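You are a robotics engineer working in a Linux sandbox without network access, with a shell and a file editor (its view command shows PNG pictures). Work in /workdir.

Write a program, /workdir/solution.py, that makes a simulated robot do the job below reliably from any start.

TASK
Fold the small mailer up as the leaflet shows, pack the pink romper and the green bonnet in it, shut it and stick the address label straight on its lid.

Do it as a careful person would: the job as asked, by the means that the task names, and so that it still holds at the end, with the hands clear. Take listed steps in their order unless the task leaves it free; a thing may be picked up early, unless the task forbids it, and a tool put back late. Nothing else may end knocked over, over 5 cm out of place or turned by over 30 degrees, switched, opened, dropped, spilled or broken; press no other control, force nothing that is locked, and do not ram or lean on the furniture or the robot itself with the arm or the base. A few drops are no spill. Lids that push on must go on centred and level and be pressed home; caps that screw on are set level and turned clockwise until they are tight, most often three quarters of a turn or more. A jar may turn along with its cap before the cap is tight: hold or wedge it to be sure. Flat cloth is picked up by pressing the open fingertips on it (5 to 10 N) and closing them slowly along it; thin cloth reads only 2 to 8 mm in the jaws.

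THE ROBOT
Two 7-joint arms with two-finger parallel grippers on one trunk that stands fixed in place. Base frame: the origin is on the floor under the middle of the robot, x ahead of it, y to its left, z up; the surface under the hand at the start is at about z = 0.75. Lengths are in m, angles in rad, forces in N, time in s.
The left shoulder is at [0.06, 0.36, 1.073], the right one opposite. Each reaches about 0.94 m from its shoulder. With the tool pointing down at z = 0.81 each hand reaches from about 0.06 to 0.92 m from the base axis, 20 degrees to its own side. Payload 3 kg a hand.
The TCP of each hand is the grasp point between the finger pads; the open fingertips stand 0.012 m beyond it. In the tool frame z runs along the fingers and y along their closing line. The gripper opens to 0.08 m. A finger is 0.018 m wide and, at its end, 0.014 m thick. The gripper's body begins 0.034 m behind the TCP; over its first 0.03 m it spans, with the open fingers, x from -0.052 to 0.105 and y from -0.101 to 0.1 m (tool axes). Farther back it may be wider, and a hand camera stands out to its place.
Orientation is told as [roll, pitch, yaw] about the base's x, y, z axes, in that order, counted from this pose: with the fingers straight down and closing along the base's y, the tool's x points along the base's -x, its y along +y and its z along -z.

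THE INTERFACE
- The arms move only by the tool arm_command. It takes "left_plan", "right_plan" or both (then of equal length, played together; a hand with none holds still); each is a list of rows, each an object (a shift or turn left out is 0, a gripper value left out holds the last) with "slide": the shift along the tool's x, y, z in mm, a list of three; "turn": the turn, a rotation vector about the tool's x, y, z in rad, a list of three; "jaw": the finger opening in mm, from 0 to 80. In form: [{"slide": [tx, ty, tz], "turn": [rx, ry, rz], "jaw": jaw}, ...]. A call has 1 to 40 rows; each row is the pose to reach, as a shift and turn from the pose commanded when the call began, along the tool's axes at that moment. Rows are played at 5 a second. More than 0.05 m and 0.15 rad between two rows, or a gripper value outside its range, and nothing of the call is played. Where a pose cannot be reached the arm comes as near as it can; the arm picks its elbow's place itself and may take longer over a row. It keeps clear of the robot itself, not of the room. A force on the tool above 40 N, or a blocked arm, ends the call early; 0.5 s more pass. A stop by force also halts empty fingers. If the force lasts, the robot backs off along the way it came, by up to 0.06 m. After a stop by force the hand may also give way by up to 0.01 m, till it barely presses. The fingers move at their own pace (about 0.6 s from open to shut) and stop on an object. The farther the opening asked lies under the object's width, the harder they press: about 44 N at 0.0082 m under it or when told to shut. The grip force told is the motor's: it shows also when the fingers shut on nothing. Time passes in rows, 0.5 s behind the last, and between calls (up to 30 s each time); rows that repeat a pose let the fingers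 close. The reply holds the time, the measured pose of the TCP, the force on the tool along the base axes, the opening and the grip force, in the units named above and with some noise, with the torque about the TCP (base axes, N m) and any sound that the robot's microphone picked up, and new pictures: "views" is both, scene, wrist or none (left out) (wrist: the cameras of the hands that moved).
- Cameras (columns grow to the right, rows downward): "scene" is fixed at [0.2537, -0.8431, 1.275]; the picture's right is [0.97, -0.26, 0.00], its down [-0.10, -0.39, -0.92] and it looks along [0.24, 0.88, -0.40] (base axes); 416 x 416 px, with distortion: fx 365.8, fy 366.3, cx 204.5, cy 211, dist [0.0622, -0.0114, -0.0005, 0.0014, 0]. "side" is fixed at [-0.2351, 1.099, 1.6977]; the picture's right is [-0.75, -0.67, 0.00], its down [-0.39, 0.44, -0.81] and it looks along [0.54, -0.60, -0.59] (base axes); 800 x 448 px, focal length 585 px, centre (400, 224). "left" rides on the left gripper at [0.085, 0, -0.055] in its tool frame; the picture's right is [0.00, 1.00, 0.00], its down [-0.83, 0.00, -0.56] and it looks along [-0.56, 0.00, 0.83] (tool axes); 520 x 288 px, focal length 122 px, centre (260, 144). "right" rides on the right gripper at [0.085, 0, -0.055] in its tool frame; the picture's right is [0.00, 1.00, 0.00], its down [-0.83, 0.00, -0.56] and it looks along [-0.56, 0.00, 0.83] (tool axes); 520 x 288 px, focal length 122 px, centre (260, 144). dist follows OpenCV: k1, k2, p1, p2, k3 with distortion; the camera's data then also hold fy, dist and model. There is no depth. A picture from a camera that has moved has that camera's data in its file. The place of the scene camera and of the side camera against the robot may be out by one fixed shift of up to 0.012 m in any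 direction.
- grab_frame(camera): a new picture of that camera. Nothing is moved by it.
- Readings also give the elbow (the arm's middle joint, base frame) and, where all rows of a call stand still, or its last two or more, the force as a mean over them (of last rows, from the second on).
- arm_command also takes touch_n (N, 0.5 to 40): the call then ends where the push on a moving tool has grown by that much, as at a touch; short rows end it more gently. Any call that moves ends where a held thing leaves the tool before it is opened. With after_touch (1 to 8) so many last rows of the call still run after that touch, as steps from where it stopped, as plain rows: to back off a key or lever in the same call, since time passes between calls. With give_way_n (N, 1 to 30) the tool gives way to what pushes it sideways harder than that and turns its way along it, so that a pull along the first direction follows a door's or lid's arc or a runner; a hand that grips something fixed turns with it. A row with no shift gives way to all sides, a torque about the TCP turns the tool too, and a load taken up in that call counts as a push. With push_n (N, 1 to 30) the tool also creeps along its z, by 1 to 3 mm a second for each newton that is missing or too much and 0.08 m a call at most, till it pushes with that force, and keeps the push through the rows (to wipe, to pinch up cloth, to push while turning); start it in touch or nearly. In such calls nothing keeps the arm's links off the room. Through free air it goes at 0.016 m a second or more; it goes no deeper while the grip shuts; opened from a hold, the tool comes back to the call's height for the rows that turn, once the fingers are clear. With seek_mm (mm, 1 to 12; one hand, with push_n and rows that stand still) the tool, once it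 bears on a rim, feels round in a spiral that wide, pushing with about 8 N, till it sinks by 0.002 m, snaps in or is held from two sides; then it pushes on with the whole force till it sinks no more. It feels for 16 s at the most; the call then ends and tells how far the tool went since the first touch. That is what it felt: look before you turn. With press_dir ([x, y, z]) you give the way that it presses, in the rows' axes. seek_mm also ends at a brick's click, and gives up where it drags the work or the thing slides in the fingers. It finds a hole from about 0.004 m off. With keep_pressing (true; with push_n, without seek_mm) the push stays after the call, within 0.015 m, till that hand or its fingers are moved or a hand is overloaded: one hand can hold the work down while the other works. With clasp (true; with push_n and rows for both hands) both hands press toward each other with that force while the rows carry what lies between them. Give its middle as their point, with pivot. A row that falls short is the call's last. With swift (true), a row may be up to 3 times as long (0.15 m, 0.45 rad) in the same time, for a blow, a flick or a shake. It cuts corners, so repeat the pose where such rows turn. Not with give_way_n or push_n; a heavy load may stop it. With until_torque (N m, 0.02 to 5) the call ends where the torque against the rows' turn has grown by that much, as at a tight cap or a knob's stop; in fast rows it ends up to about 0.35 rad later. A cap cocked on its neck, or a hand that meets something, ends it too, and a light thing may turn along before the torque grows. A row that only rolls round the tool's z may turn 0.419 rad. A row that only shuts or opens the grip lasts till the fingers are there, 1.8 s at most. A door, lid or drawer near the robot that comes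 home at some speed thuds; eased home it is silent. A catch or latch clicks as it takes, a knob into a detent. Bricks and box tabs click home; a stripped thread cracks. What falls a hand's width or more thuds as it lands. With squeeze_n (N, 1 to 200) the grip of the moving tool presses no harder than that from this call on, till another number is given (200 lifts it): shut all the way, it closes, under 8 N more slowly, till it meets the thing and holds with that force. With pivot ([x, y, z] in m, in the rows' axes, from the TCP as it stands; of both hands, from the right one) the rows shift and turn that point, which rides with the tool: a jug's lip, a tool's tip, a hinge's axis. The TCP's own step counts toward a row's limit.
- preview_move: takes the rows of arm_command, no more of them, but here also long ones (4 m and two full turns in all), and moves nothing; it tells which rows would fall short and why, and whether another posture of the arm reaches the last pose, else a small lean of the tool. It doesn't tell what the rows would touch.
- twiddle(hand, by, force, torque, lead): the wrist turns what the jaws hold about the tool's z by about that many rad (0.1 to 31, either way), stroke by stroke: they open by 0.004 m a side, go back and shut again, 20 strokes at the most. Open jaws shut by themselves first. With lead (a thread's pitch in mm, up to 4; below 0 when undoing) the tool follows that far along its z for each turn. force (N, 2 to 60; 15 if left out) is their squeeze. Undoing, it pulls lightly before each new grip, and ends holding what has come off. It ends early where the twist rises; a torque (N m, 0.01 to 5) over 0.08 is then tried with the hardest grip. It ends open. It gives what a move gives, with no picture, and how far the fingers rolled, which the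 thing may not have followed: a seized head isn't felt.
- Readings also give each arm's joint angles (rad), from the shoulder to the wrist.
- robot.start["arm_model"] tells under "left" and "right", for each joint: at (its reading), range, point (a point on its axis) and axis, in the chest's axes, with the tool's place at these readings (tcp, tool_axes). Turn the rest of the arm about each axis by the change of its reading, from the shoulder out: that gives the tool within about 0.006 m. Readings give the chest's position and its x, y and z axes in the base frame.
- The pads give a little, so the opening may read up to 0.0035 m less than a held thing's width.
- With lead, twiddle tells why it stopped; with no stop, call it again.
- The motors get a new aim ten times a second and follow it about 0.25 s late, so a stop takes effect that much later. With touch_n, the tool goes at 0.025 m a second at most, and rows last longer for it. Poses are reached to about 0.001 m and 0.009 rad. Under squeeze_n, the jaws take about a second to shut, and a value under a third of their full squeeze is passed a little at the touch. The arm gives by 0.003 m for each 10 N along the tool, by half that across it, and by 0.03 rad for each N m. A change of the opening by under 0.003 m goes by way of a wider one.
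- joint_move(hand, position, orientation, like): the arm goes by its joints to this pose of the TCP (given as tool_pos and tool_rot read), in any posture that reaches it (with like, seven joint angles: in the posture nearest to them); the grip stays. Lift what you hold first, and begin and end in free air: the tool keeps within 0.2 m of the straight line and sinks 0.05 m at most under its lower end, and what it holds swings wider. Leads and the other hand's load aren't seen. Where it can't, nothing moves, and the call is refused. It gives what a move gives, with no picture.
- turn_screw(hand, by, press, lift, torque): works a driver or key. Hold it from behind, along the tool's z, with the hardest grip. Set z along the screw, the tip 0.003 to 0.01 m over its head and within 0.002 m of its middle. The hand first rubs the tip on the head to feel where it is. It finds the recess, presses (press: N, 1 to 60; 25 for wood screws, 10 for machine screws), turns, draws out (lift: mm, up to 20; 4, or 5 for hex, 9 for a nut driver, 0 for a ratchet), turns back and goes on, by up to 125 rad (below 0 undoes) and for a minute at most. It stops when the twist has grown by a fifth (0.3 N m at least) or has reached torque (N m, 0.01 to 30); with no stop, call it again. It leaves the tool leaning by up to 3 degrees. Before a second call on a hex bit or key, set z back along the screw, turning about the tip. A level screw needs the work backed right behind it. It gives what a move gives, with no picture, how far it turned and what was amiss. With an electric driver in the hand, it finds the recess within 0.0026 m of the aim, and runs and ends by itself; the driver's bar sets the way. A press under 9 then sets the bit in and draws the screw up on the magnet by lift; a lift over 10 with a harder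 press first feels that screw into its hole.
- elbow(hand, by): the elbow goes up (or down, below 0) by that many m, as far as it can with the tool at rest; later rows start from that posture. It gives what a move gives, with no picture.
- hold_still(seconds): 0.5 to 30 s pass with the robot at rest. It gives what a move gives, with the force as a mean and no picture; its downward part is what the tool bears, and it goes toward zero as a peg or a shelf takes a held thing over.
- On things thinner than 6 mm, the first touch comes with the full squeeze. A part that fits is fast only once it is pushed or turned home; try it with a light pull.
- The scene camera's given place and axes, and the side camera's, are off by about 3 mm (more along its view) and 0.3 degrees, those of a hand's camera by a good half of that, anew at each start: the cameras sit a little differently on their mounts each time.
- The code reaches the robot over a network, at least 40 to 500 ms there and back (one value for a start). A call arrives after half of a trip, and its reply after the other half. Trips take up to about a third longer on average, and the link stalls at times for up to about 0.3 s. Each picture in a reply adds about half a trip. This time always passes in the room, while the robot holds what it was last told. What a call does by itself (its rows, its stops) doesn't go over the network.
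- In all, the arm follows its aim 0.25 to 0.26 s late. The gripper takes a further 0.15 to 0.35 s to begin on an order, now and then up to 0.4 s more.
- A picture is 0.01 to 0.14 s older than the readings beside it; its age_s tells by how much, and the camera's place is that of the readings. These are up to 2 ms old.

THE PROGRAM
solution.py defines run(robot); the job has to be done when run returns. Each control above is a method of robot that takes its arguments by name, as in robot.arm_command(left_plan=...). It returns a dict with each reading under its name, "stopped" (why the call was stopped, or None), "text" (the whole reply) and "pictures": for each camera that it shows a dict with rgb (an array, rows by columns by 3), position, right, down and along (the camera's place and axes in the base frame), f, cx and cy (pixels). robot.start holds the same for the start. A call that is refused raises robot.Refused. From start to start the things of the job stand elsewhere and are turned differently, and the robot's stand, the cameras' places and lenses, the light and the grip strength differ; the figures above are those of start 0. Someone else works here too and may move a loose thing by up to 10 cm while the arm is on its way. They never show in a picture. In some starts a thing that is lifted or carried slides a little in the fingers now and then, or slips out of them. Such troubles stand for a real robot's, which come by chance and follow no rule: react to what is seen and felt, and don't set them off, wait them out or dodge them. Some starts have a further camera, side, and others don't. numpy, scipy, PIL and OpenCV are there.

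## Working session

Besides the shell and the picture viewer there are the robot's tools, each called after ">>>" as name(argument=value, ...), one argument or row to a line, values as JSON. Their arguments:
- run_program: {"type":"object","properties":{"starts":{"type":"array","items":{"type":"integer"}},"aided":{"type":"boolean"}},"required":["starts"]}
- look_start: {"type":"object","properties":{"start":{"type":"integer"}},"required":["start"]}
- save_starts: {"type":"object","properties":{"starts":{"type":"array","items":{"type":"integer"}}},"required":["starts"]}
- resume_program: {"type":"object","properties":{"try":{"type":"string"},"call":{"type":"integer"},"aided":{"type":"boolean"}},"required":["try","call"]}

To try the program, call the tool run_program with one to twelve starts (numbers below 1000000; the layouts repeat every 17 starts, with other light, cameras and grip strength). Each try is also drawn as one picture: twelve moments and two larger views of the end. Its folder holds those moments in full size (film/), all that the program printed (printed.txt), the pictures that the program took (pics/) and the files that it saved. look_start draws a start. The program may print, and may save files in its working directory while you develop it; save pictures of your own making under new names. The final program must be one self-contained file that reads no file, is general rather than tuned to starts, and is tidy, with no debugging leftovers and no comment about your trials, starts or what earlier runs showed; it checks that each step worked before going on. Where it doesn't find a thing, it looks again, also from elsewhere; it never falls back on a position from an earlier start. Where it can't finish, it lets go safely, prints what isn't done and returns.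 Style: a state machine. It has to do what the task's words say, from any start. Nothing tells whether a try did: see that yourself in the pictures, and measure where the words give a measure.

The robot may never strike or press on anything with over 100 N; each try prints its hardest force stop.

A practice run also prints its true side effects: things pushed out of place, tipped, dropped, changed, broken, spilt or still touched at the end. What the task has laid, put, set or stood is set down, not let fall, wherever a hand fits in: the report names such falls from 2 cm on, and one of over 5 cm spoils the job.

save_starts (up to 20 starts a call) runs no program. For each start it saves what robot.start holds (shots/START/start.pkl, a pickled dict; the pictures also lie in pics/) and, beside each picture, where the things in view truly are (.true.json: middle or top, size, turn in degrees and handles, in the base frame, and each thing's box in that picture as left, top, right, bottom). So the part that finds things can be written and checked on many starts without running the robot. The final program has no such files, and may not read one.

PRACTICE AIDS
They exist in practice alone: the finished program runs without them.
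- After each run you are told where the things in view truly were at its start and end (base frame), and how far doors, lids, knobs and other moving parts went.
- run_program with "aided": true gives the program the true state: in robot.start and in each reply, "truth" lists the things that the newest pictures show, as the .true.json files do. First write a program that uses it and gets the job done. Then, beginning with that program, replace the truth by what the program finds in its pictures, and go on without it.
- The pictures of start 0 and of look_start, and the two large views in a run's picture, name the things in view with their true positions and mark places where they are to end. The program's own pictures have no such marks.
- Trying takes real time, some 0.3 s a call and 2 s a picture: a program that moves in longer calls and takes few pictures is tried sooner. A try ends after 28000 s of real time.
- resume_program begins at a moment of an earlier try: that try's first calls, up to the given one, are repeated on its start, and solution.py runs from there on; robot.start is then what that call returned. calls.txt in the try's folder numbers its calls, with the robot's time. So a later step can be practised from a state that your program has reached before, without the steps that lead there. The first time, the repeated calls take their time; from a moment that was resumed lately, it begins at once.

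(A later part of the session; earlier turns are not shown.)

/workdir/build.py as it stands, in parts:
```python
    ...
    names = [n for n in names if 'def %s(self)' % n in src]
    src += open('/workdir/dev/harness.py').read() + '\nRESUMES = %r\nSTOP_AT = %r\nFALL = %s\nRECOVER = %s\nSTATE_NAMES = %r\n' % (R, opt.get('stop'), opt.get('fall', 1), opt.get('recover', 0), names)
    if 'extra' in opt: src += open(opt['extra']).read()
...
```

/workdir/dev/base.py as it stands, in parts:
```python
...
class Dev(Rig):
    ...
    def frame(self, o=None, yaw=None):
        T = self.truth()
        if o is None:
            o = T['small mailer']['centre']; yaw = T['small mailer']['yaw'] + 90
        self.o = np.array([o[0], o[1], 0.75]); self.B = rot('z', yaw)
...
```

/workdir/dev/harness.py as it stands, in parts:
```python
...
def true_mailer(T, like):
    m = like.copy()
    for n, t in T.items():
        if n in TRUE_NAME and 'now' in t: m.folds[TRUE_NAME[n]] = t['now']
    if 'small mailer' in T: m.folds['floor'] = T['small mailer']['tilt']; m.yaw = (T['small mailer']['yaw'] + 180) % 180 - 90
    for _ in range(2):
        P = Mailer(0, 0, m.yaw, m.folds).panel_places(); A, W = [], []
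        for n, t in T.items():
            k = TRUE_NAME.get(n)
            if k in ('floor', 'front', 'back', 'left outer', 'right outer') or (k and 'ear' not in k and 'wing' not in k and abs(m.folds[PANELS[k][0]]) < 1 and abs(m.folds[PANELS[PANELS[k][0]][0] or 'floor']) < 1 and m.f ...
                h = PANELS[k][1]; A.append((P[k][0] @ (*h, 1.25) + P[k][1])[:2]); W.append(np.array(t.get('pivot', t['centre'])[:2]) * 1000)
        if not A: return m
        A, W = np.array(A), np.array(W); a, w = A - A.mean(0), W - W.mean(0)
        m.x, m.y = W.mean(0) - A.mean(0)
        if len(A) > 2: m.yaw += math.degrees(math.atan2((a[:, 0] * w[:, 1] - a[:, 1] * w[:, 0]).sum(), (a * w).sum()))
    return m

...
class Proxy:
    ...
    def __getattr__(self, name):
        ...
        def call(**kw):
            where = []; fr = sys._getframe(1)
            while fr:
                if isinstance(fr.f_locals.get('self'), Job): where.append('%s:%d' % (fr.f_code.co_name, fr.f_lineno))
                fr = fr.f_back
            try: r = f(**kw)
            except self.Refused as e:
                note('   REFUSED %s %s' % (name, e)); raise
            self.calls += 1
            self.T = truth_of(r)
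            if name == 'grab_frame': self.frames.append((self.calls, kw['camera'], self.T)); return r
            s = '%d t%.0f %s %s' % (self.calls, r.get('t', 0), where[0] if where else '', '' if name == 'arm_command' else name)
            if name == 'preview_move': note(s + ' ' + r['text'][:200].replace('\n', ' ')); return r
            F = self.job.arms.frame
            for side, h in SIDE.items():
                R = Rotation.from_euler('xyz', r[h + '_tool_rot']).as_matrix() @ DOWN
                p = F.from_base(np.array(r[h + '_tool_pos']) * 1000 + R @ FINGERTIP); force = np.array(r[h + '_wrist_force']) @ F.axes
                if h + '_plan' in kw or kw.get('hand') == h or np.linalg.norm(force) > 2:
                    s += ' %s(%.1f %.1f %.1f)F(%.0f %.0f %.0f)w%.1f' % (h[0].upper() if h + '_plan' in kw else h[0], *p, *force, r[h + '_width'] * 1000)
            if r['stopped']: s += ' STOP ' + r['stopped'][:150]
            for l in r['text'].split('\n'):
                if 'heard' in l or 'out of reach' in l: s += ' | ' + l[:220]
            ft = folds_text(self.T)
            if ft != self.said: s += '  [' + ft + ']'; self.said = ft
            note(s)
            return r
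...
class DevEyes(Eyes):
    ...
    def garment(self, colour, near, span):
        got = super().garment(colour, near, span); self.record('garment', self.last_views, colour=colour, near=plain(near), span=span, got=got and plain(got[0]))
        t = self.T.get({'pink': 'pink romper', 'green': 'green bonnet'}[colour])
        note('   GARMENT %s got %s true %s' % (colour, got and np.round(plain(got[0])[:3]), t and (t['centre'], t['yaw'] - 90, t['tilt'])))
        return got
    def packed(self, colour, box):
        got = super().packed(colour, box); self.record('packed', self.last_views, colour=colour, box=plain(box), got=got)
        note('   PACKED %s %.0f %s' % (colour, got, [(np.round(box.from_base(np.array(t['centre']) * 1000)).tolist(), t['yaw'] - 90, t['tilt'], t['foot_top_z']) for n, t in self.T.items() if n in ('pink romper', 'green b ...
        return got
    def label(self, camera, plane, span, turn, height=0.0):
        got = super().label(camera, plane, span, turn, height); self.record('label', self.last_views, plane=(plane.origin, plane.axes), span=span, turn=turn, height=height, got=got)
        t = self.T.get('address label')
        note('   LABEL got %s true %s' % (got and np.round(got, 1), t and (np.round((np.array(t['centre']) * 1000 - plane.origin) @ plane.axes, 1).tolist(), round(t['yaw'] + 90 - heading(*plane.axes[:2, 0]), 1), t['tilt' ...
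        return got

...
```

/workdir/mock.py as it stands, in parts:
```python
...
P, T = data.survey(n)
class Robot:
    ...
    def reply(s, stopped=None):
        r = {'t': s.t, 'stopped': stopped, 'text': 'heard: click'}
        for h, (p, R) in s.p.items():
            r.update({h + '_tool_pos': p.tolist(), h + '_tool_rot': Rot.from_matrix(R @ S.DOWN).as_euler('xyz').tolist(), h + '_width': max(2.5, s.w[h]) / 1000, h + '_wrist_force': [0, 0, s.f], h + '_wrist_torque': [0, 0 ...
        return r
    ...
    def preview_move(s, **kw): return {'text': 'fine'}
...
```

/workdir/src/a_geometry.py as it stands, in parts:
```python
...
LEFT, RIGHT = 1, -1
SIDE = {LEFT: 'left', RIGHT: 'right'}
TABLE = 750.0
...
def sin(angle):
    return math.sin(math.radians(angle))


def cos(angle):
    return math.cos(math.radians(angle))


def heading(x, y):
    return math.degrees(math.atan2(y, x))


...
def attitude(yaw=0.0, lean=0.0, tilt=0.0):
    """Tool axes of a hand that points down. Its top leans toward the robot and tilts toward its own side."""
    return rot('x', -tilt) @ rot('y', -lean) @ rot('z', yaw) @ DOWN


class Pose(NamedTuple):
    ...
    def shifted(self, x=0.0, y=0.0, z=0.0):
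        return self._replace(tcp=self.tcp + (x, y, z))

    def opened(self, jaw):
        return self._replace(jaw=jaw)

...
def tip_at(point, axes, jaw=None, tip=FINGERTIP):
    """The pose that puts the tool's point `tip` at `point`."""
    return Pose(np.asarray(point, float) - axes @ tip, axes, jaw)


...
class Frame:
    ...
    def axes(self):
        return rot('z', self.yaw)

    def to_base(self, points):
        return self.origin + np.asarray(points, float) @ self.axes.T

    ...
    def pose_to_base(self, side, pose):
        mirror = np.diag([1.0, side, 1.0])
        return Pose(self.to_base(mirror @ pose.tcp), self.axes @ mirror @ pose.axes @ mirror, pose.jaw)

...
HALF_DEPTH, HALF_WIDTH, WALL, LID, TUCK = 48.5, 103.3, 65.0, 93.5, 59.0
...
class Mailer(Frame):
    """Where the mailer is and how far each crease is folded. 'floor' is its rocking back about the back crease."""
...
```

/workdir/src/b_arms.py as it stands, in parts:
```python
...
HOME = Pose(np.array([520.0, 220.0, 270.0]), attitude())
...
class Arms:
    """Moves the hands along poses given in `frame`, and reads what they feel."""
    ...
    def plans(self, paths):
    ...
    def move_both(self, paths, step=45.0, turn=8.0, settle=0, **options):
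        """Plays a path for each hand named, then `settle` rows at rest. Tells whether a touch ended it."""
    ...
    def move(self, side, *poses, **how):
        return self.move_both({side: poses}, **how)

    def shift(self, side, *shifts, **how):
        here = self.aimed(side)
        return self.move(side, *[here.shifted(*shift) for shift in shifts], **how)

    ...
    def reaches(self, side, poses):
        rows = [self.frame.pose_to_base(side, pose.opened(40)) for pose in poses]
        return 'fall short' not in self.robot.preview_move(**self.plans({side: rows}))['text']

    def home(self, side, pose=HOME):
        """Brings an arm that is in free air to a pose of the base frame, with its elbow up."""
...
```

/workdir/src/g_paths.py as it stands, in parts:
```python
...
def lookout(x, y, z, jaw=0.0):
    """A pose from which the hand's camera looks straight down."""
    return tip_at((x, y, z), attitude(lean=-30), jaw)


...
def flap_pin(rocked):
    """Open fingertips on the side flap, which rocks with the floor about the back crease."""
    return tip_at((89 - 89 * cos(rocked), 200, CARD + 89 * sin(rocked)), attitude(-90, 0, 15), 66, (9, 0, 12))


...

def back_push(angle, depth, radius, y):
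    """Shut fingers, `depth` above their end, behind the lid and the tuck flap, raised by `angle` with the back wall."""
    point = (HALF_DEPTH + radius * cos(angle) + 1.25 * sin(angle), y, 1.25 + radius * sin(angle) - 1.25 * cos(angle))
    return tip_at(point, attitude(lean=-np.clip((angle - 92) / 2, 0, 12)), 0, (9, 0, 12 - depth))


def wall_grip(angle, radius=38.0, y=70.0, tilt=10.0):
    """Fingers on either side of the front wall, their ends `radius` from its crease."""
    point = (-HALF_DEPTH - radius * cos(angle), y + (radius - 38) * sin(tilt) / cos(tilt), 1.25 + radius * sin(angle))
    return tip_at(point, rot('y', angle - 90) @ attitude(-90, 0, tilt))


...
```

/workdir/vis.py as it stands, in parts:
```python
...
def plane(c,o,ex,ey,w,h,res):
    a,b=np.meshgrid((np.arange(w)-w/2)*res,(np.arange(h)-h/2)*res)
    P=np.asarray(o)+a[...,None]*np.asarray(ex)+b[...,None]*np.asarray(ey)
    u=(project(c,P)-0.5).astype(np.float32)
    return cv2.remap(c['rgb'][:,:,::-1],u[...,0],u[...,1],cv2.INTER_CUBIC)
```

```bash
cd /workdir && grep -v LOOK runs/062_start0/trace.txt | sed -n '/== overhang/,/== fold_right/p' | cut -c1-190
```

```text
== overhang call 12 t=14 wall 27
13 t18 overhang:1053  L(70.6 199.9 30.1)F(-1 -1 -1)w0.3 R(70.4 -199.2 30.9)F(-1 -1 -0)w0.0
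17 t20 slide_blank:1064  L(70.9 199.4 5.9)F(0 -1 0)w0.3 R(70.1 -200.5 7.2)F(0 -0 1)w0.0
18 t22 slide_blank:1065  L(70.4 198.6 0.7)F(-0 -0 -0)w0.3 R(69.7 -200.7 1.1)F(-0 0 1)w0.0
19 t26 slide_blank:1068  L(61.9 198.9 1.0)F(0 -0 -0)w0.3 R(60.8 -200.5 0.3)F(-0 1 0)w0.0  [ box(300 101 1) y0 t0]
20 t28 overhang:1057  L(106.3 198.9 129.7)F(-1 -0 1)w0.3 R(107.9 -198.4 131.2)F(-0 -1 0)w0.0
== crease_back call 23 t=28 wall 59
24 t34 crease_back:1085  L(93.5 43.8 12.5)F(-0 -0 0)w80.0 R(-123.4 -107.1 8.5)F(0 -1 0)w79.6
25 t36 crease_back:1087  L(92.9 43.6 6.6)F(4 1 12)w79.9
26 t38 crease_back:1088  L(92.9 43.6 6.4)F(1 3 22)w79.9
27 t39 touch_front_edge:1073  l(92.9 43.6 6.4)F(1 2 23)w79.9 R(-122.5 -107.0 -15.5)F(-0 -0 0)w79.6
28 t41 touch_front_edge:1074  l(92.9 43.6 6.4)F(1 4 22)w79.9 R(-116.3 -106.7 -14.2)F(-0 0 -0)w79.6 STOP stopped in row 9 (right hand): the force on the tool changed by as much as was asked; 
29 t44 crease_back:1093  l(93.0 43.4 6.7)F(2 4 23)w79.9 R(-100.8 -105.7 55.5)F(-3 0 -1)w79.5  [ba22 fr6 li2 box(304 101 21) y0 t23]
30 t48 crease_back:1095  l(92.9 43.4 6.4)F(1 2 22)w79.9 R(-6.2 -105.5 142.0)F(-1 -1 -0)w79.6  [ba70 fr6 li2 box(332 101 46) y0 t70]
31 t50 crease_back:1096  l(92.9 43.4 6.5)F(1 2 22)w79.9 R(-119.4 -104.5 64.4)F(0 1 1)w79.6  [ba30 fr1 li2 box(307 101 26) y0 t31]
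32 t51 crease_back:1097  L(88.1 43.1 13.8)F(0 0 1)w80.0  [ba30 fr1 li1 box(306 101 25) y0 t30]
33 t53 crease_back:1098  L(73.2 46.9 94.1)F(-0 -1 -0)w80.0
== raise_front call 36 t=53 wall 108
37 t56 raise_front:1112  L(21.4 45.3 33.0)F(0 -0 0)w80.0 R(-126.3 -105.3 10.0)F(-0 -0 0)w79.6
38 t58 raise_front:1114  L(8.5 45.8 10.2)F(1 -0 0)w80.0  [ba28 fr1 box(298 101 2) y0 t2]
39 t60 raise_front:1115  L(7.4 46.2 7.6)F(5 3 12)w80.0  [ba28 fr1 box(298 101 0) y0 t0]
40 t62 raise_front:1116  L(7.3 46.1 7.4)F(1 3 23)w80.0
44 t64 touch_front_edge:1073  l(8.3 46.6 7.4)F(1 4 23)w80.0 R(-121.1 -104.8 -16.7)F(1 -1 -0)w79.6
45 t67 touch_front_edge:1074  l(8.3 46.5 7.4)F(1 3 24)w80.0 R(-115.5 -105.1 -16.9)F(-1 -0 -0)w79.6 STOP stopped in row 8 (right hand): the force on the tool changed by as much as was asked; 
46 t72 raise_front:1123  l(8.7 46.0 7.3)F(3 3 22)w80.0 R(-87.4 -105.0 46.1)F(-3 1 -2)w80.0  [ba28 fr58 box(299 100 0) y0 t0]
47 t75 raise_front:1125  l(8.8 45.9 7.3)F(1 3 23)w80.0 R(-15.1 -104.6 37.0)F(-6 -1 4)w79.4  [ba28 fr137 lfe-5 rfe-3 box(299 100 0) y0 t0]
48 t98 raise_front:1126 hold_still l(9.1 45.8 7.3)F(3 2 22)w80.0 r(-14.8 -104.7 36.8)F(-4 -2 4)w79.5  [ba28 fr137 lfe-5 rfe-4 box(299 100 0) y1 t0]
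49 t100 raise_front:1127  l(9.0 45.8 7.3)F(1 3 22)w80.0 R(-95.1 -104.1 99.5)F(0 -1 -0)w79.9  [ba28 fr82 lfe-1 rfe-1 box(299 100 0) y1 t0]
50 t101 raise_front:1128  l(9.0 45.7 7.3)F(2 4 24)w80.0 R(-95.0 -154.2 149.7)F(1 -1 0)w79.9
51 t103 raise_front:1129  L(5.3 46.7 15.6)F(-0 0 -1)w80.0  [ba27 fr82 lfe-1 rfe-1 box(300 100 11) y0 t12]
52 t105 raise_front:1130  L(35.6 45.7 167.1)F(0 -1 -1)w80.0  [ba27 fr82 lfe-1 rfe-1 box(305 100 23) y0 t28]
53 t107 look_from_above:983 joint_move l(221.9 169.2 257.7)F(-0 0 0)w80.0
54 t110 look_from_above:983 joint_move r(223.3 -270.8 258.2)F(0 0 -0)w79.9  [lfe-1 box(305 100 23) y0 t28]
55 t112 look_from_above:985  L(71.9 191.7 214.4)F(-1 0 -0)w0.1 R(71.0 -189.5 215.6)F(0 0 -0)w0.0  [lfe-1 rfe-1 box(305 100 23) y0 t28]
== raise_back call 58 t=112 wall 227
59 t118 raise_back:1140  L(25.7 190.9 66.6)F(0 -0 0)w65.8  [ba27 fr82 lfe-1 rfe-1 box(305 100 23) y0 t28]
60 t120 raise_back:1141  L(0.8 192.3 9.9)F(-1 -1 0)w65.8  [ba27 fr82 lfe-1 box(299 100 3) y0 t3]
61 t122 raise_back:1142  L(0.5 192.8 5.1)F(-1 -5 32)w65.8  [ba27 fr82 lfe-1 li1 box(299 100 1) y0 t0]
62 t124 raise_back:1143  L(0.5 192.8 5.2)F(-3 -4 19)w65.8
66 t128 raise_back:1147  l(-1.5 193.1 5.2)F(-2 -0 20)w65.8 R(270.6 1.9 69.8)F(-0 0 -0)w0.0
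67 t135 raise_back:1148  l(-1.5 193.1 5.2)F(-1 -1 19)w65.8 R(-89.0 0.3 131.3)F(1 0 1)w0.0  [ba133 fr82 lfe-1 li1 li8 tu3 box(298 100 1) y0 t0]
68 t136 raise_back:1150  l(-1.5 193.1 5.2)F(-1 -0 20)w65.8 R(-101.7 1.4 116.1)F(1 -1 0)w0.0  [ba136 fr82 lbe-2 lfe-1 li1 li11 tu3 box(298 100 1) y0 t0]
69 t162 raise_back:1151 hold_still l(-1.5 193.2 5.2)F(-2 -1 20)w65.8  [ba136 fr82 lbe-3 lfe-1 li1 li11 tu3 box(298 100 1) y0 t0]
70 t165 raise_back:1152  l(-1.5 193.2 5.2)F(-1 -1 21)w65.8 R(184.2 1.2 240.1)F(1 -0 -0)w0.0  [ba79 fr82 lbe-1 lfe-1 li1 li1 tu2 box(298 100 1) y0 t0]
71 t168 raise_back:1154  l(-1.5 193.2 5.2)F(-1 -2 21)w65.8 R(183.3 -129.9 258.0)F(0 0 -1)w0.0
72 t169 raise_back:1155  L(-0.3 192.5 18.0)F(-0 0 1)w65.8  [ba79 fr82 lbe-1 lfe-1 li1 tu2 box(298 100 0) y0 t0]
73 t172 raise_back:1156  L(77.5 222.4 168.8)F(-0 0 -0)w65.8  [ba79 lbe-1 lfe-1 li1 rbe-1 tu2 box(298 100 0) y0 t0]
74 t176 look_from_above:983 joint_move l(221.9 170.0 257.6)F(1 0 -0)w65.8  [ba79 lbe-1 li1 rbe-1 rfe-1 tu2 box(298 100 0) y0 t0]
75 t177 look_from_above:983 joint_move r(219.7 -270.0 257.8)F(-1 0 0)w0.0  [lbe-1 li1 rbe-1 tu2 box(298 100 0) y0 t0]
76 t180 look_from_above:985  L(69.4 190.0 215.4)F(0 0 1)w0.0 R(69.7 -190.3 213.8)F(-0 0 0)w0.0
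== fold_right call 79 t=180 wall 375
```

```bash
cd /workdir && cat ik.py; cat t23.py
```

```text
import pickle, json
exec(open('/workdir/clear.py').read())
class Arm:
    def __init__(s,start,h):
        m=start['arm_model'][h]; s.h=h
        J=m['joints'] if 'joints' in m else m
        s.at=np.array(J['at'] if isinstance(J,dict) else [j['at'] for j in J]); g=lambda k: np.array(J[k] if isinstance(J,dict) else [j[k] for j in J],float)
        s.rng=g('range'); s.pt=g('point'); s.ax=g('axis'); s.tcp=np.array(m['tcp']); s.R0=np.array(m['tool_axes']).T
        s.c=np.array(start['chest position']); s.C=np.array(start['chest axes']).T
        s.q0=np.array(start[h+'_joint angles'])
    def fk(s,q):
        R=np.eye(3); t=np.zeros(3); P=[];A=[]
        for i in range(7):
            P.append(R@s.pt[i]+t); A.append(R@s.ax[i])
            a=s.ax[i]; th=q[i]-s.at[i]; K=np.array([[0,-a[2],a[1]],[a[2],0,-a[0]],[-a[1],a[0],0]]); r=np.eye(3)+math.sin(th)*K+(1-math.cos(th))*K@K
            t=R@(s.pt[i]-r@s.pt[i])+t; R=R@r
        return s.C@(R@s.tcp+t)+s.c, s.C@R@s.R0, np.array(P)@s.C.T+s.c, np.array(A)@s.C.T
    def solve(s,p,R,q,it=60,centre=0.0):
        q=q.copy(); mid=s.rng.mean(1); half=(s.rng[:,1]-s.rng[:,0])/2
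        for k in range(it):
            x,Rx,P,A=s.fk(q); e=np.r_[p-x,0.3*Rot.from_matrix(R@Rx.T).as_rotvec()]
            if np.linalg.norm(e)<2e-4 and k>3: break
            J=np.vstack([np.cross(A,x-P).T,0.3*A.T]); u=(q-mid)/half
            W=np.ones(7)
            for _ in range(2):
                Jw=J*W; Ji=Jw.T@np.linalg.inv(Jw@Jw.T+1e-4*np.eye(6)); dq=W*(Ji@e)+W*((np.eye(7)-Ji@Jw)@(-centre*u**5*(k<it//2)))
                W=np.where(((q+dq>s.rng[:,1]-0.03)&(dq>0))|((q+dq<s.rng[:,0]+0.03)&(dq<0)),0.02,W)
            q=np.clip(q+dq*min(1,0.3/max(1e-9,np.abs(dq).max())),s.rng[:,0]+0.02,s.rng[:,1]-0.02)
        return q,np.linalg.norm(e)*1000
    def reach(s,p,R,q=None):
        q=s.q0 if q is None else q
        x,Rx,_,_=s.fk(q); rv=Rot.from_matrix(R@Rx.T).as_rotvec()
        for k in np.linspace(0.15,1,7): q,e=s.solve(x+(p-x)*k,Rot.from_rotvec(rv*k).as_matrix()@Rx,q,15,0.2)
        return s.solve(p,R,q,40,0.2)
    def margin(s,q): return np.minimum(q-s.rng[:,0],s.rng[:,1]-q)
def start(n): return pickle.load(open('/workdir/shots/%d/start.pkl'%n,'rb'))
def truths(n):
    T={}
    for c in ('scene','side','left','right'):
        try: T.update({t['name']:t for t in json.load(open('/workdir/shots/%d/pics/000_%s.true.json'%(n,c)))['things']})
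        except FileNotFoundError: pass
    return T
_S=start(9); ARM={1:Arm(_S,'left'),-1:Arm(_S,'right')}
LAY=[(0.285,0.1),(0.34,-0.1),(0.435,-0.05),(0.49,-0.1),(0.54,-0.05)]
def feas(tag,s,xyz,R,off=(0,0,12)):
    out=[]
    for x,y in LAY:
        p=np.array([x,y,0.75])+np.array([xyz[0],s*xyz[1],xyz[2]])/1000-R@np.array([off[0],s*off[1],off[2]])/1000
        q,e=ARM[s].reach(p,R); m=ARM[s].margin(q)
        out.append('X%.0f(q%d)'%(e,m.argmin()+1) if e>1 else 'ok%.2f(q%d)'%(m.min(),m.argmin()+1))
    print(tag,HAND[s][0],' '.join(out))
def swivel(a,q):
    _,_,P,_=a.fk(q); S,E,W=P[0],P[3],P[4]; u=(W-S)/np.linalg.norm(W-S); up=np.array([0,0,1.])-u*u[2]; up/=np.linalg.norm(up); out=np.cross(up,u)*(1 if a.h=='left' else -1)
    return math.degrees(math.atan2((E-S)@out,(E-S)@up))
def solve_sw(a,p,R,sw,q=None):
    q=np.array([-1.0,0.6,1.5,2.3,-0.6,1.0,0.3]) if q is None else q.copy()
    for k in range(60):
        x,Rx,P,A=a.fk(q); s0=swivel(a,q); e=np.r_[p-x,0.3*Rot.from_matrix(R@Rx.T).as_rotvec(),0.2*math.radians(sw-s0)]
        if np.linalg.norm(e)<1e-4: break
        J=np.vstack([np.cross(A,x-P).T,0.3*A.T,[0.2*math.radians(swivel(a,q+1e-4*d)-s0)/1e-4 for d in np.eye(7)]])
        dq=J.T@np.linalg.solve(J@J.T+1e-5*np.eye(7),e); q=np.clip(q+dq*min(1,0.25/np.abs(dq).max()),a.rng[:,0]+.02,a.rng[:,1]-.02)
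    return q,np.linalg.norm(e)*1000
exec(open('ik.py').read())
QH=np.array([0.15,0.05,0.15,2.25,0,0.85,0.3])
L=[(298,100),(348,100),(348,50),(348,-50),(348,-100),(435,100),(435,-100),(548,-50)]
def f(tag,s,xyz,R,off=(0,0,12)):
    out=[]
    for x,y in L:
        p=np.array([x+xyz[0],y+s*xyz[1],750+xyz[2]])/1000-R@np.array([off[0],s*off[1],off[2]])/1000
        q,e=ARM[s].reach(p,R,QH); m=ARM[s].margin(q)
        out.append(('X%.0f(q%d)'%(e,m.argmin()+1) if e>1 else '%.2f(q%d)'%(m.min(),m.argmin()+1))+'/%.2f'%q[5])
    print('%-10s'%tag,HAND[s][0],' '.join('%-15s'%o for o in out))
print(L)
for s in(1,-1):
    f('pull end',s,(62,200,0),aim(s,60)); f('pull l-10',s,(62,200,0),aim(s,60,-10)); f('lifted',s,(62,200,110),aim(s,60))
    f('pusher',s,(-116,105,-15),aim(s,0,22)); f('push72',s,(-5,105,144),aim(s,0,22)); f('pin14',s,(14,45,0),aim(s,0,-30))
    f('grip',s,(-56,70,38),rot('y',-12)@aim(s,-90,0,10))
f('flap pin',1,(0,200,0),aim(1,-90,0,15)); f('flap 130',1,(0,200,130),aim(1,-45,0,15)); f('back144',-1,(-110,50,117),aim(-1))
```

```bash
cd /workdir && python3 - <<'EOF'
import re
p='src/g_paths.py'; s=open(p).read()
a=s.index('def back_push'); b=s.index('def wall_grip')
s=s[:a]+'''def back_push(angle, depth, radius, y, lean=0.0):
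    """Shut fingers, `depth` above their end, behind the lid and the tuck flap, raised by `angle` with the back wall."""
    point = (HALF_DEPTH + radius * cos(angle) + 1.25 * sin(angle), y, 1.25 + radius * sin(angle) - 1.25 * cos(angle))
    lean = np.interp(angle, (35, 55, 92, 116), (lean, 0, 0, -12))
    return tip_at(point, attitude(0, lean, 15), 0, (9, 0, 12 - depth))


'''+s[b:]
open(p,'w').write(s)
p='dev/harness.py'; s=open(p).read()
s=s.replace("t['yaw'] - 90, t['tilt'], t['foot_top_z'])","t.get('yaw', 90) - 90, t.get('tilt'), t.get('foot_top_z'))").replace("t and (t['centre'], t['yaw'] - 90, t['tilt'])","t and (t['centre'], t.get('yaw', 90) - 90, t.get('tilt'))").replace("round(t['yaw'] + 90 - heading(*plane.axes[:2, 0]), 1), t['tilt'])","round(t.get('yaw', 999) + 90 - heading(*plane.axes[:2, 0]), 1), t.get('tilt'))")
s=s.replace("            F = self.job.arms.frame\n","            F = self.job.arms.frame\n            open('joints.txt', 'a').write('%d %s %s %s %s\\n' % (self.calls, r['left_joint angles'], r['left_elbow'], r['right_joint angles'], r['right_elbow']))\n")
s=s.replace("""    if 'small mailer' in T:
        m = T['small mailer']; s +=""","""    if 'yaw' in T.get('small mailer', {}):
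        m = T['small mailer']; s +=""").replace("if 'small mailer' in T: m.folds","if 'yaw' in T.get('small mailer', {}): m.folds")
open(p,'w').write(s)
p='mock.py'; s=open(p).read()
s=s.replace("h + '_joint angles': [0] * 7}","h + '_joint angles': [0] * 7, h + '_elbow': [0] * 3}")
open(p,'w').write(s)
EOF
cat > dev/x1.py <<'EOF'

def run(robot):
    arms = Arms(robot); out = open('x.txt', 'w')
    def say(*a): print(*a, file=out, flush=True)
    def js(side): return np.round(arms.reply[SIDE[side] + '_joint angles'], 2).tolist(), np.round(arms.reply[SIDE[side] + '_elbow'], 2).tolist()
    def pv(side, poses):
        rows = [arms.frame.pose_to_base(side, p.opened(0)) for p in poses]
        t = robot.preview_move(**arms.plans({side: rows}))['text']
        return t[t.find('row'):][:150].replace('\n', ' ') if 'fall short' in t else 'ok'
    up = 22
    for k, (x, y) in enumerate([(350, 49), (350, -100), (451, -48), (548, -50), (298, 100), (350, -50)]):
        arms.frame = box = Mailer(x, y); Y = min(0.0, y + 75)
        for variant in ('AB' if k < 3 else 'B'):
            try:
                if variant == 'A':
                    for hand in SIDE: arms.home(hand, HOME._replace(tcp=HOME.tcp + (0, hand * y / 2, 0)))
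                    arms.move_both({hand: [lookout(max(-20.0, 370 - x), 190, 215)] for hand in SIDE}, settle=1)
                    arms.move(LEFT, flap_pin(0).shifted(90, 10, 150), flap_pin(45), flap_pin(0).shifted(z=up))
                else:
                    if k >= 3: arms.home(RIGHT, HOME._replace(tcp=HOME.tcp + (0, -y / 2, 0)))
                    arms.shift(LEFT, (30, 0, 130 if k < 3 else 5))
                    arms.home(LEFT, box.pose_to_base(LEFT, flap_pin(0).shifted(60, 10, 150))._replace(tcp=box.to_base(flap_pin(0).shifted(60, 10, 150).tcp) - (0, 0, TABLE)))
                    say('  homed', js(LEFT))
                    arms.move(LEFT, flap_pin(45), flap_pin(0).shifted(z=up))
                say(x, y, variant, js(LEFT), js(RIGHT))
                for lean in (0, 8) if x > 500 else (0,):
                    path = [tip_at((150, 90, 230), attitude(), 0), back_push(40, 0, 245, Y, lean), back_push(24, 20, 227, Y, lean)] + [back_push(a, 20, 217.5, Y, lean) for a in np.linspace(26, 84, 6)] + [back_push(a, 0, 196, Y) for a in (92, 108, 124, 138, 144)]
                    say('    lean', lean, pv(RIGHT, [p.shifted(z=up) for p in path]))
            except Trouble as e: say('TROUBLE', e, arms.reply['text'][-300:])
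        arms.shift(LEFT, (60, 0, 150))
EOF
cat src/a_geometry.py src/b_arms.py src/g_paths.py dev/x1.py > solution.py && python3 -c "compile(open('solution.py').read(),'s','exec')"
```

```text
(no output)
```

>>> run_program(
  starts=[9],
  aided=true,
)

```text
start 9: the program ran to its end; ended at 96 s after 49 calls; force stops 0; side effects: none; picture: runs/063_start9/film.png
truly, at the start (base frame, m): small mailer middle [0.488, -0.049, 0.751], turned -91.0 degrees; pink romper middle [0.526, 0.274, 0.758], turned 7.0 degrees; small mailer inside top [0.492, -0.049, 0.753], turned -91.0 degrees; green bonnet middle [0.495, 0.393, 0.759], turned 9.0 degrees; address label middle [0.458, -0.452, 0.825], turned -81.0 degrees; small mailer left inner wall middle [0.492, 0.158, 0.751], turned to -0.0 degrees (shut 90.0, open 0.0); small mailer left wall top middle [0.491, 0.123, 0.751], turned to -0.0 degrees (shut 90.0, open 0.0); small mailer left outer wall middle [0.49, 0.087, 0.751], turned to -0.0 degrees (shut 90.0, open 0.0); small mailer left back ear middle [0.57, 0.071, 0.751], turned to 0.0 degrees (shut 90.0, open 0.0); small mailer right back ear middle [0.565, -0.171, 0.751], turned to 0.0 degrees (shut 90.0, open 0.0); small mailer right lid wing middle [0.646, -0.167, 0.751], turned to 0.0 degrees (shut 90.0, open 0.0); small mailer left front ear middle [0.411, 0.074, 0.751], turned to -0.0 degrees (shut 90.0, open 0.0); small mailer right wall top middle [0.485, -0.221, 0.751], turned to -0.0 degrees (shut 90.0, open 0.0); small mailer right inner wall middle [0.484, -0.256, 0.751], turned to -0.0 degrees (shut 90.0, open 0.0); small mailer right outer wall middle [0.485, -0.185, 0.751], turned to -0.0 degrees (shut 90.0,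 open 0.0); small mailer left lid wing middle [0.65, 0.064, 0.751], turned to 0.0 degrees (shut 90.0, open 0.0)
truly, at the end (base frame, m): small mailer middle [0.488, -0.049, 0.751], turned -91.0 degrees; pink romper middle [0.526, 0.274, 0.758], turned 7.0 degrees; small mailer inside top [0.492, -0.049, 0.753], turned -91.0 degrees; green bonnet middle [0.495, 0.393, 0.759], turned 9.0 degrees; address label middle [0.458, -0.452, 0.825], turned -81.0 degrees; small mailer left front ear middle [0.411, 0.074, 0.751], turned to -0.0 degrees (shut 90.0, open 0.0); small mailer left inner wall middle [0.492, 0.158, 0.751], turned to -0.0 degrees (shut 90.0, open 0.0); small mailer left wall top middle [0.491, 0.123, 0.751], turned to -0.0 degrees (shut 90.0, open 0.0); small mailer left outer wall middle [0.49, 0.087, 0.751], turned to -0.0 degrees (shut 90.0, open 0.0); small mailer left back ear middle [0.57, 0.071, 0.751], turned to 0.0 degrees (shut 90.0, open 0.0); small mailer front wall middle [0.407, -0.047, 0.751], turned to 0.0 degrees (shut 90.0, open 0.0); small mailer right inner wall middle [0.484, -0.256, 0.751], turned to -0.0 degrees (shut 90.0, open 0.0); small mailer right wall top middle [0.485, -0.221, 0.751], turned to -0.0 degrees (shut 90.0, open 0.0); small mailer right outer wall middle [0.485, -0.185, 0.751], turned to -0.0 degrees (shut 90.0, open 0.0); small mailer right back ear middle [0.565, -0.171, 0.751], turned to 0.0 degrees (shut 90.0, open 0.0); small mailer right front ear middle [0.406, -0.169, 0.751], turned to -0.0 degrees (shut 90.0, open 0.0)
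truly, parts that move: small mailer left inner wall turns from 90 (shut) to 0 (open) degrees: -0 at the start, -0 to -0 on the way, -0 at the end; small mailer left wall top turns from 90 (shut) to 0 (open) degrees: -0 at the start, -0 to -0 on the way, -0 at the end; small mailer left outer wall turns from 90 (shut) to 0 (open) degrees: -0 at the start, -0 to -0 on the way, -0 at the end; small mailer left back ear turns from 90 (shut) to 0 (open) degrees: 0 at the start, 0 to 0 on the way, 0 at the end; small mailer right back ear turns from 90 (shut) to 0 (open) degrees: 0 at the start, 0 to 0 on the way, 0 at the end; small mailer right lid wing turns from 90 (shut) to 0 (open) degrees: 0 at the start, 0 to 0 on the way, 0 at the end; small mailer left front ear turns from 90 (shut) to 0 (open) degrees: -0 at the start, -0 to -0 on the way, -0 at the end; small mailer right wall top turns from 90 (shut) to 0 (open) degrees: -0 at the start, -0 to -0 on the way, -0 at the end
```

```bash
cd /workdir && cat runs/063_start9/x.txt
```

```text
350 49 A ([0.59, 0.16, -0.09, 2.83, 1.48, 0.24, -2.52], [0.18, 0.29, 1.37]) ([0.3, -0.08, 0.19, 2.4, 0.26, 1.31, 0.36], [0.11, -0.33, 1.4])
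    lean 0 row 11, 12, 13, 14 (row 11: the arm would meet the other arm; short by 0.02 m and 0.052 rad; another posture of the arm reaches the last pose)
  homed ([1.46, -1.36, -1.49, 2.75, -1.28, 1.18, -0.54], [0.11, 0.67, 1.14])
350 49 B ([0.98, 0.17, -0.46, 2.83, 1.51, 0.3, -2.53], [0.16, 0.28, 1.37]) ([0.3, -0.08, 0.19, 2.4, 0.26, 1.31, 0.36], [0.11, -0.33, 1.4])
    lean 0 row 11, 12, 13, 14 (row 11: the arm would meet the other arm; short by 0.023 m and 0.07 rad; another posture of the arm reaches the last pose)
350 -100 A ([0.46, 0.29, 0.4, 2.66, 1.29, 0.07, -2.02], [0.19, 0.26, 1.35]) ([0.14, -0.22, 0.03, 2.54, 0.09, 1.34, 0.13], [0.07, -0.35, 1.4])
    lean 0 row 12, 13, 14 (row 12: the arm would meet the other arm; short by 0.057 m and 0.07 rad; no clear posture reaches the last pose from here; it does wit
  homed ([-1.15, 1.25, 1.6, 2.59, -1.34, 1.06, -0.17], [0.26, 0.6, 1.17])
350 -100 B ([-1.01, 1.28, 1.22, 2.65, -1.74, 0.89, 0.05], [0.29, 0.58, 1.14]) ([0.14, -0.22, 0.03, 2.54, 0.09, 1.34, 0.13], [0.07, -0.35, 1.4])
    lean 0 ok
451 -48 A ([0.14, 0.35, 0.38, 2.57, 0.7, 0.15, -1.76], [0.23, 0.3, 1.34]) ([0.17, -0.02, 0.08, 2.32, 0.13, 1.35, 0.19], [0.13, -0.34, 1.39])
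    lean 0 ok
  homed ([-1.06, 0.45, 1.38, 2.46, -0.38, 0.55, -0.97], [0.2, 0.45, 1.35])
451 -48 B ([-0.48, 0.53, 0.73, 2.58, -0.65, 0.13, -0.74], [0.28, 0.41, 1.32]) ([0.17, -0.02, 0.08, 2.32, 0.13, 1.35, 0.19], [0.13, -0.34, 1.39])
    lean 0 ok
  homed ([-0.86, 0.77, 1.22, 2.11, -0.69, 0.77, -0.83], [0.28, 0.49, 1.28])
548 -50 B ([-0.67, 0.84, 0.92, 2.24, -0.93, 0.47, -0.65], [0.31, 0.48, 1.24]) ([0.16, -0.16, 0.09, 2.39, 0.02, 0.91, 0.23], [0.09, -0.35, 1.4])
    lean 0 ok
    lean 8 ok
  homed ([0.87, -0.75, -1.07, 3.0, -0.64, 0.67, -1.1], [-0.01, 0.55, 1.33])
298 100 B ([-0.3, 0.08, 0.7, 2.98, 1.58, 0.19, -2.74], [0.16, 0.34, 1.38]) ([0.22, -0.09, 0.17, 2.31, 0.02, 0.92, 0.38], [0.11, -0.33, 1.39])
    lean 0 ok
  homed ([1.36, -0.27, -0.94, 2.78, 0.05, 0.42, -1.18], [0.12, 0.41, 1.39])
350 -50 B ([1.6, 0.33, -0.79, 2.71, 1.61, 0.4, -2.28], [0.11, 0.2, 1.35]) ([0.16, -0.15, 0.09, 2.39, 0.02, 0.91, 0.23], [0.09, -0.35, 1.4])
    lean 0 row 12, 13, 14 (row 12: the arm would meet the other arm; short by 0.051 m and 0.07 rad; another posture of the arm reaches the last pose)
```

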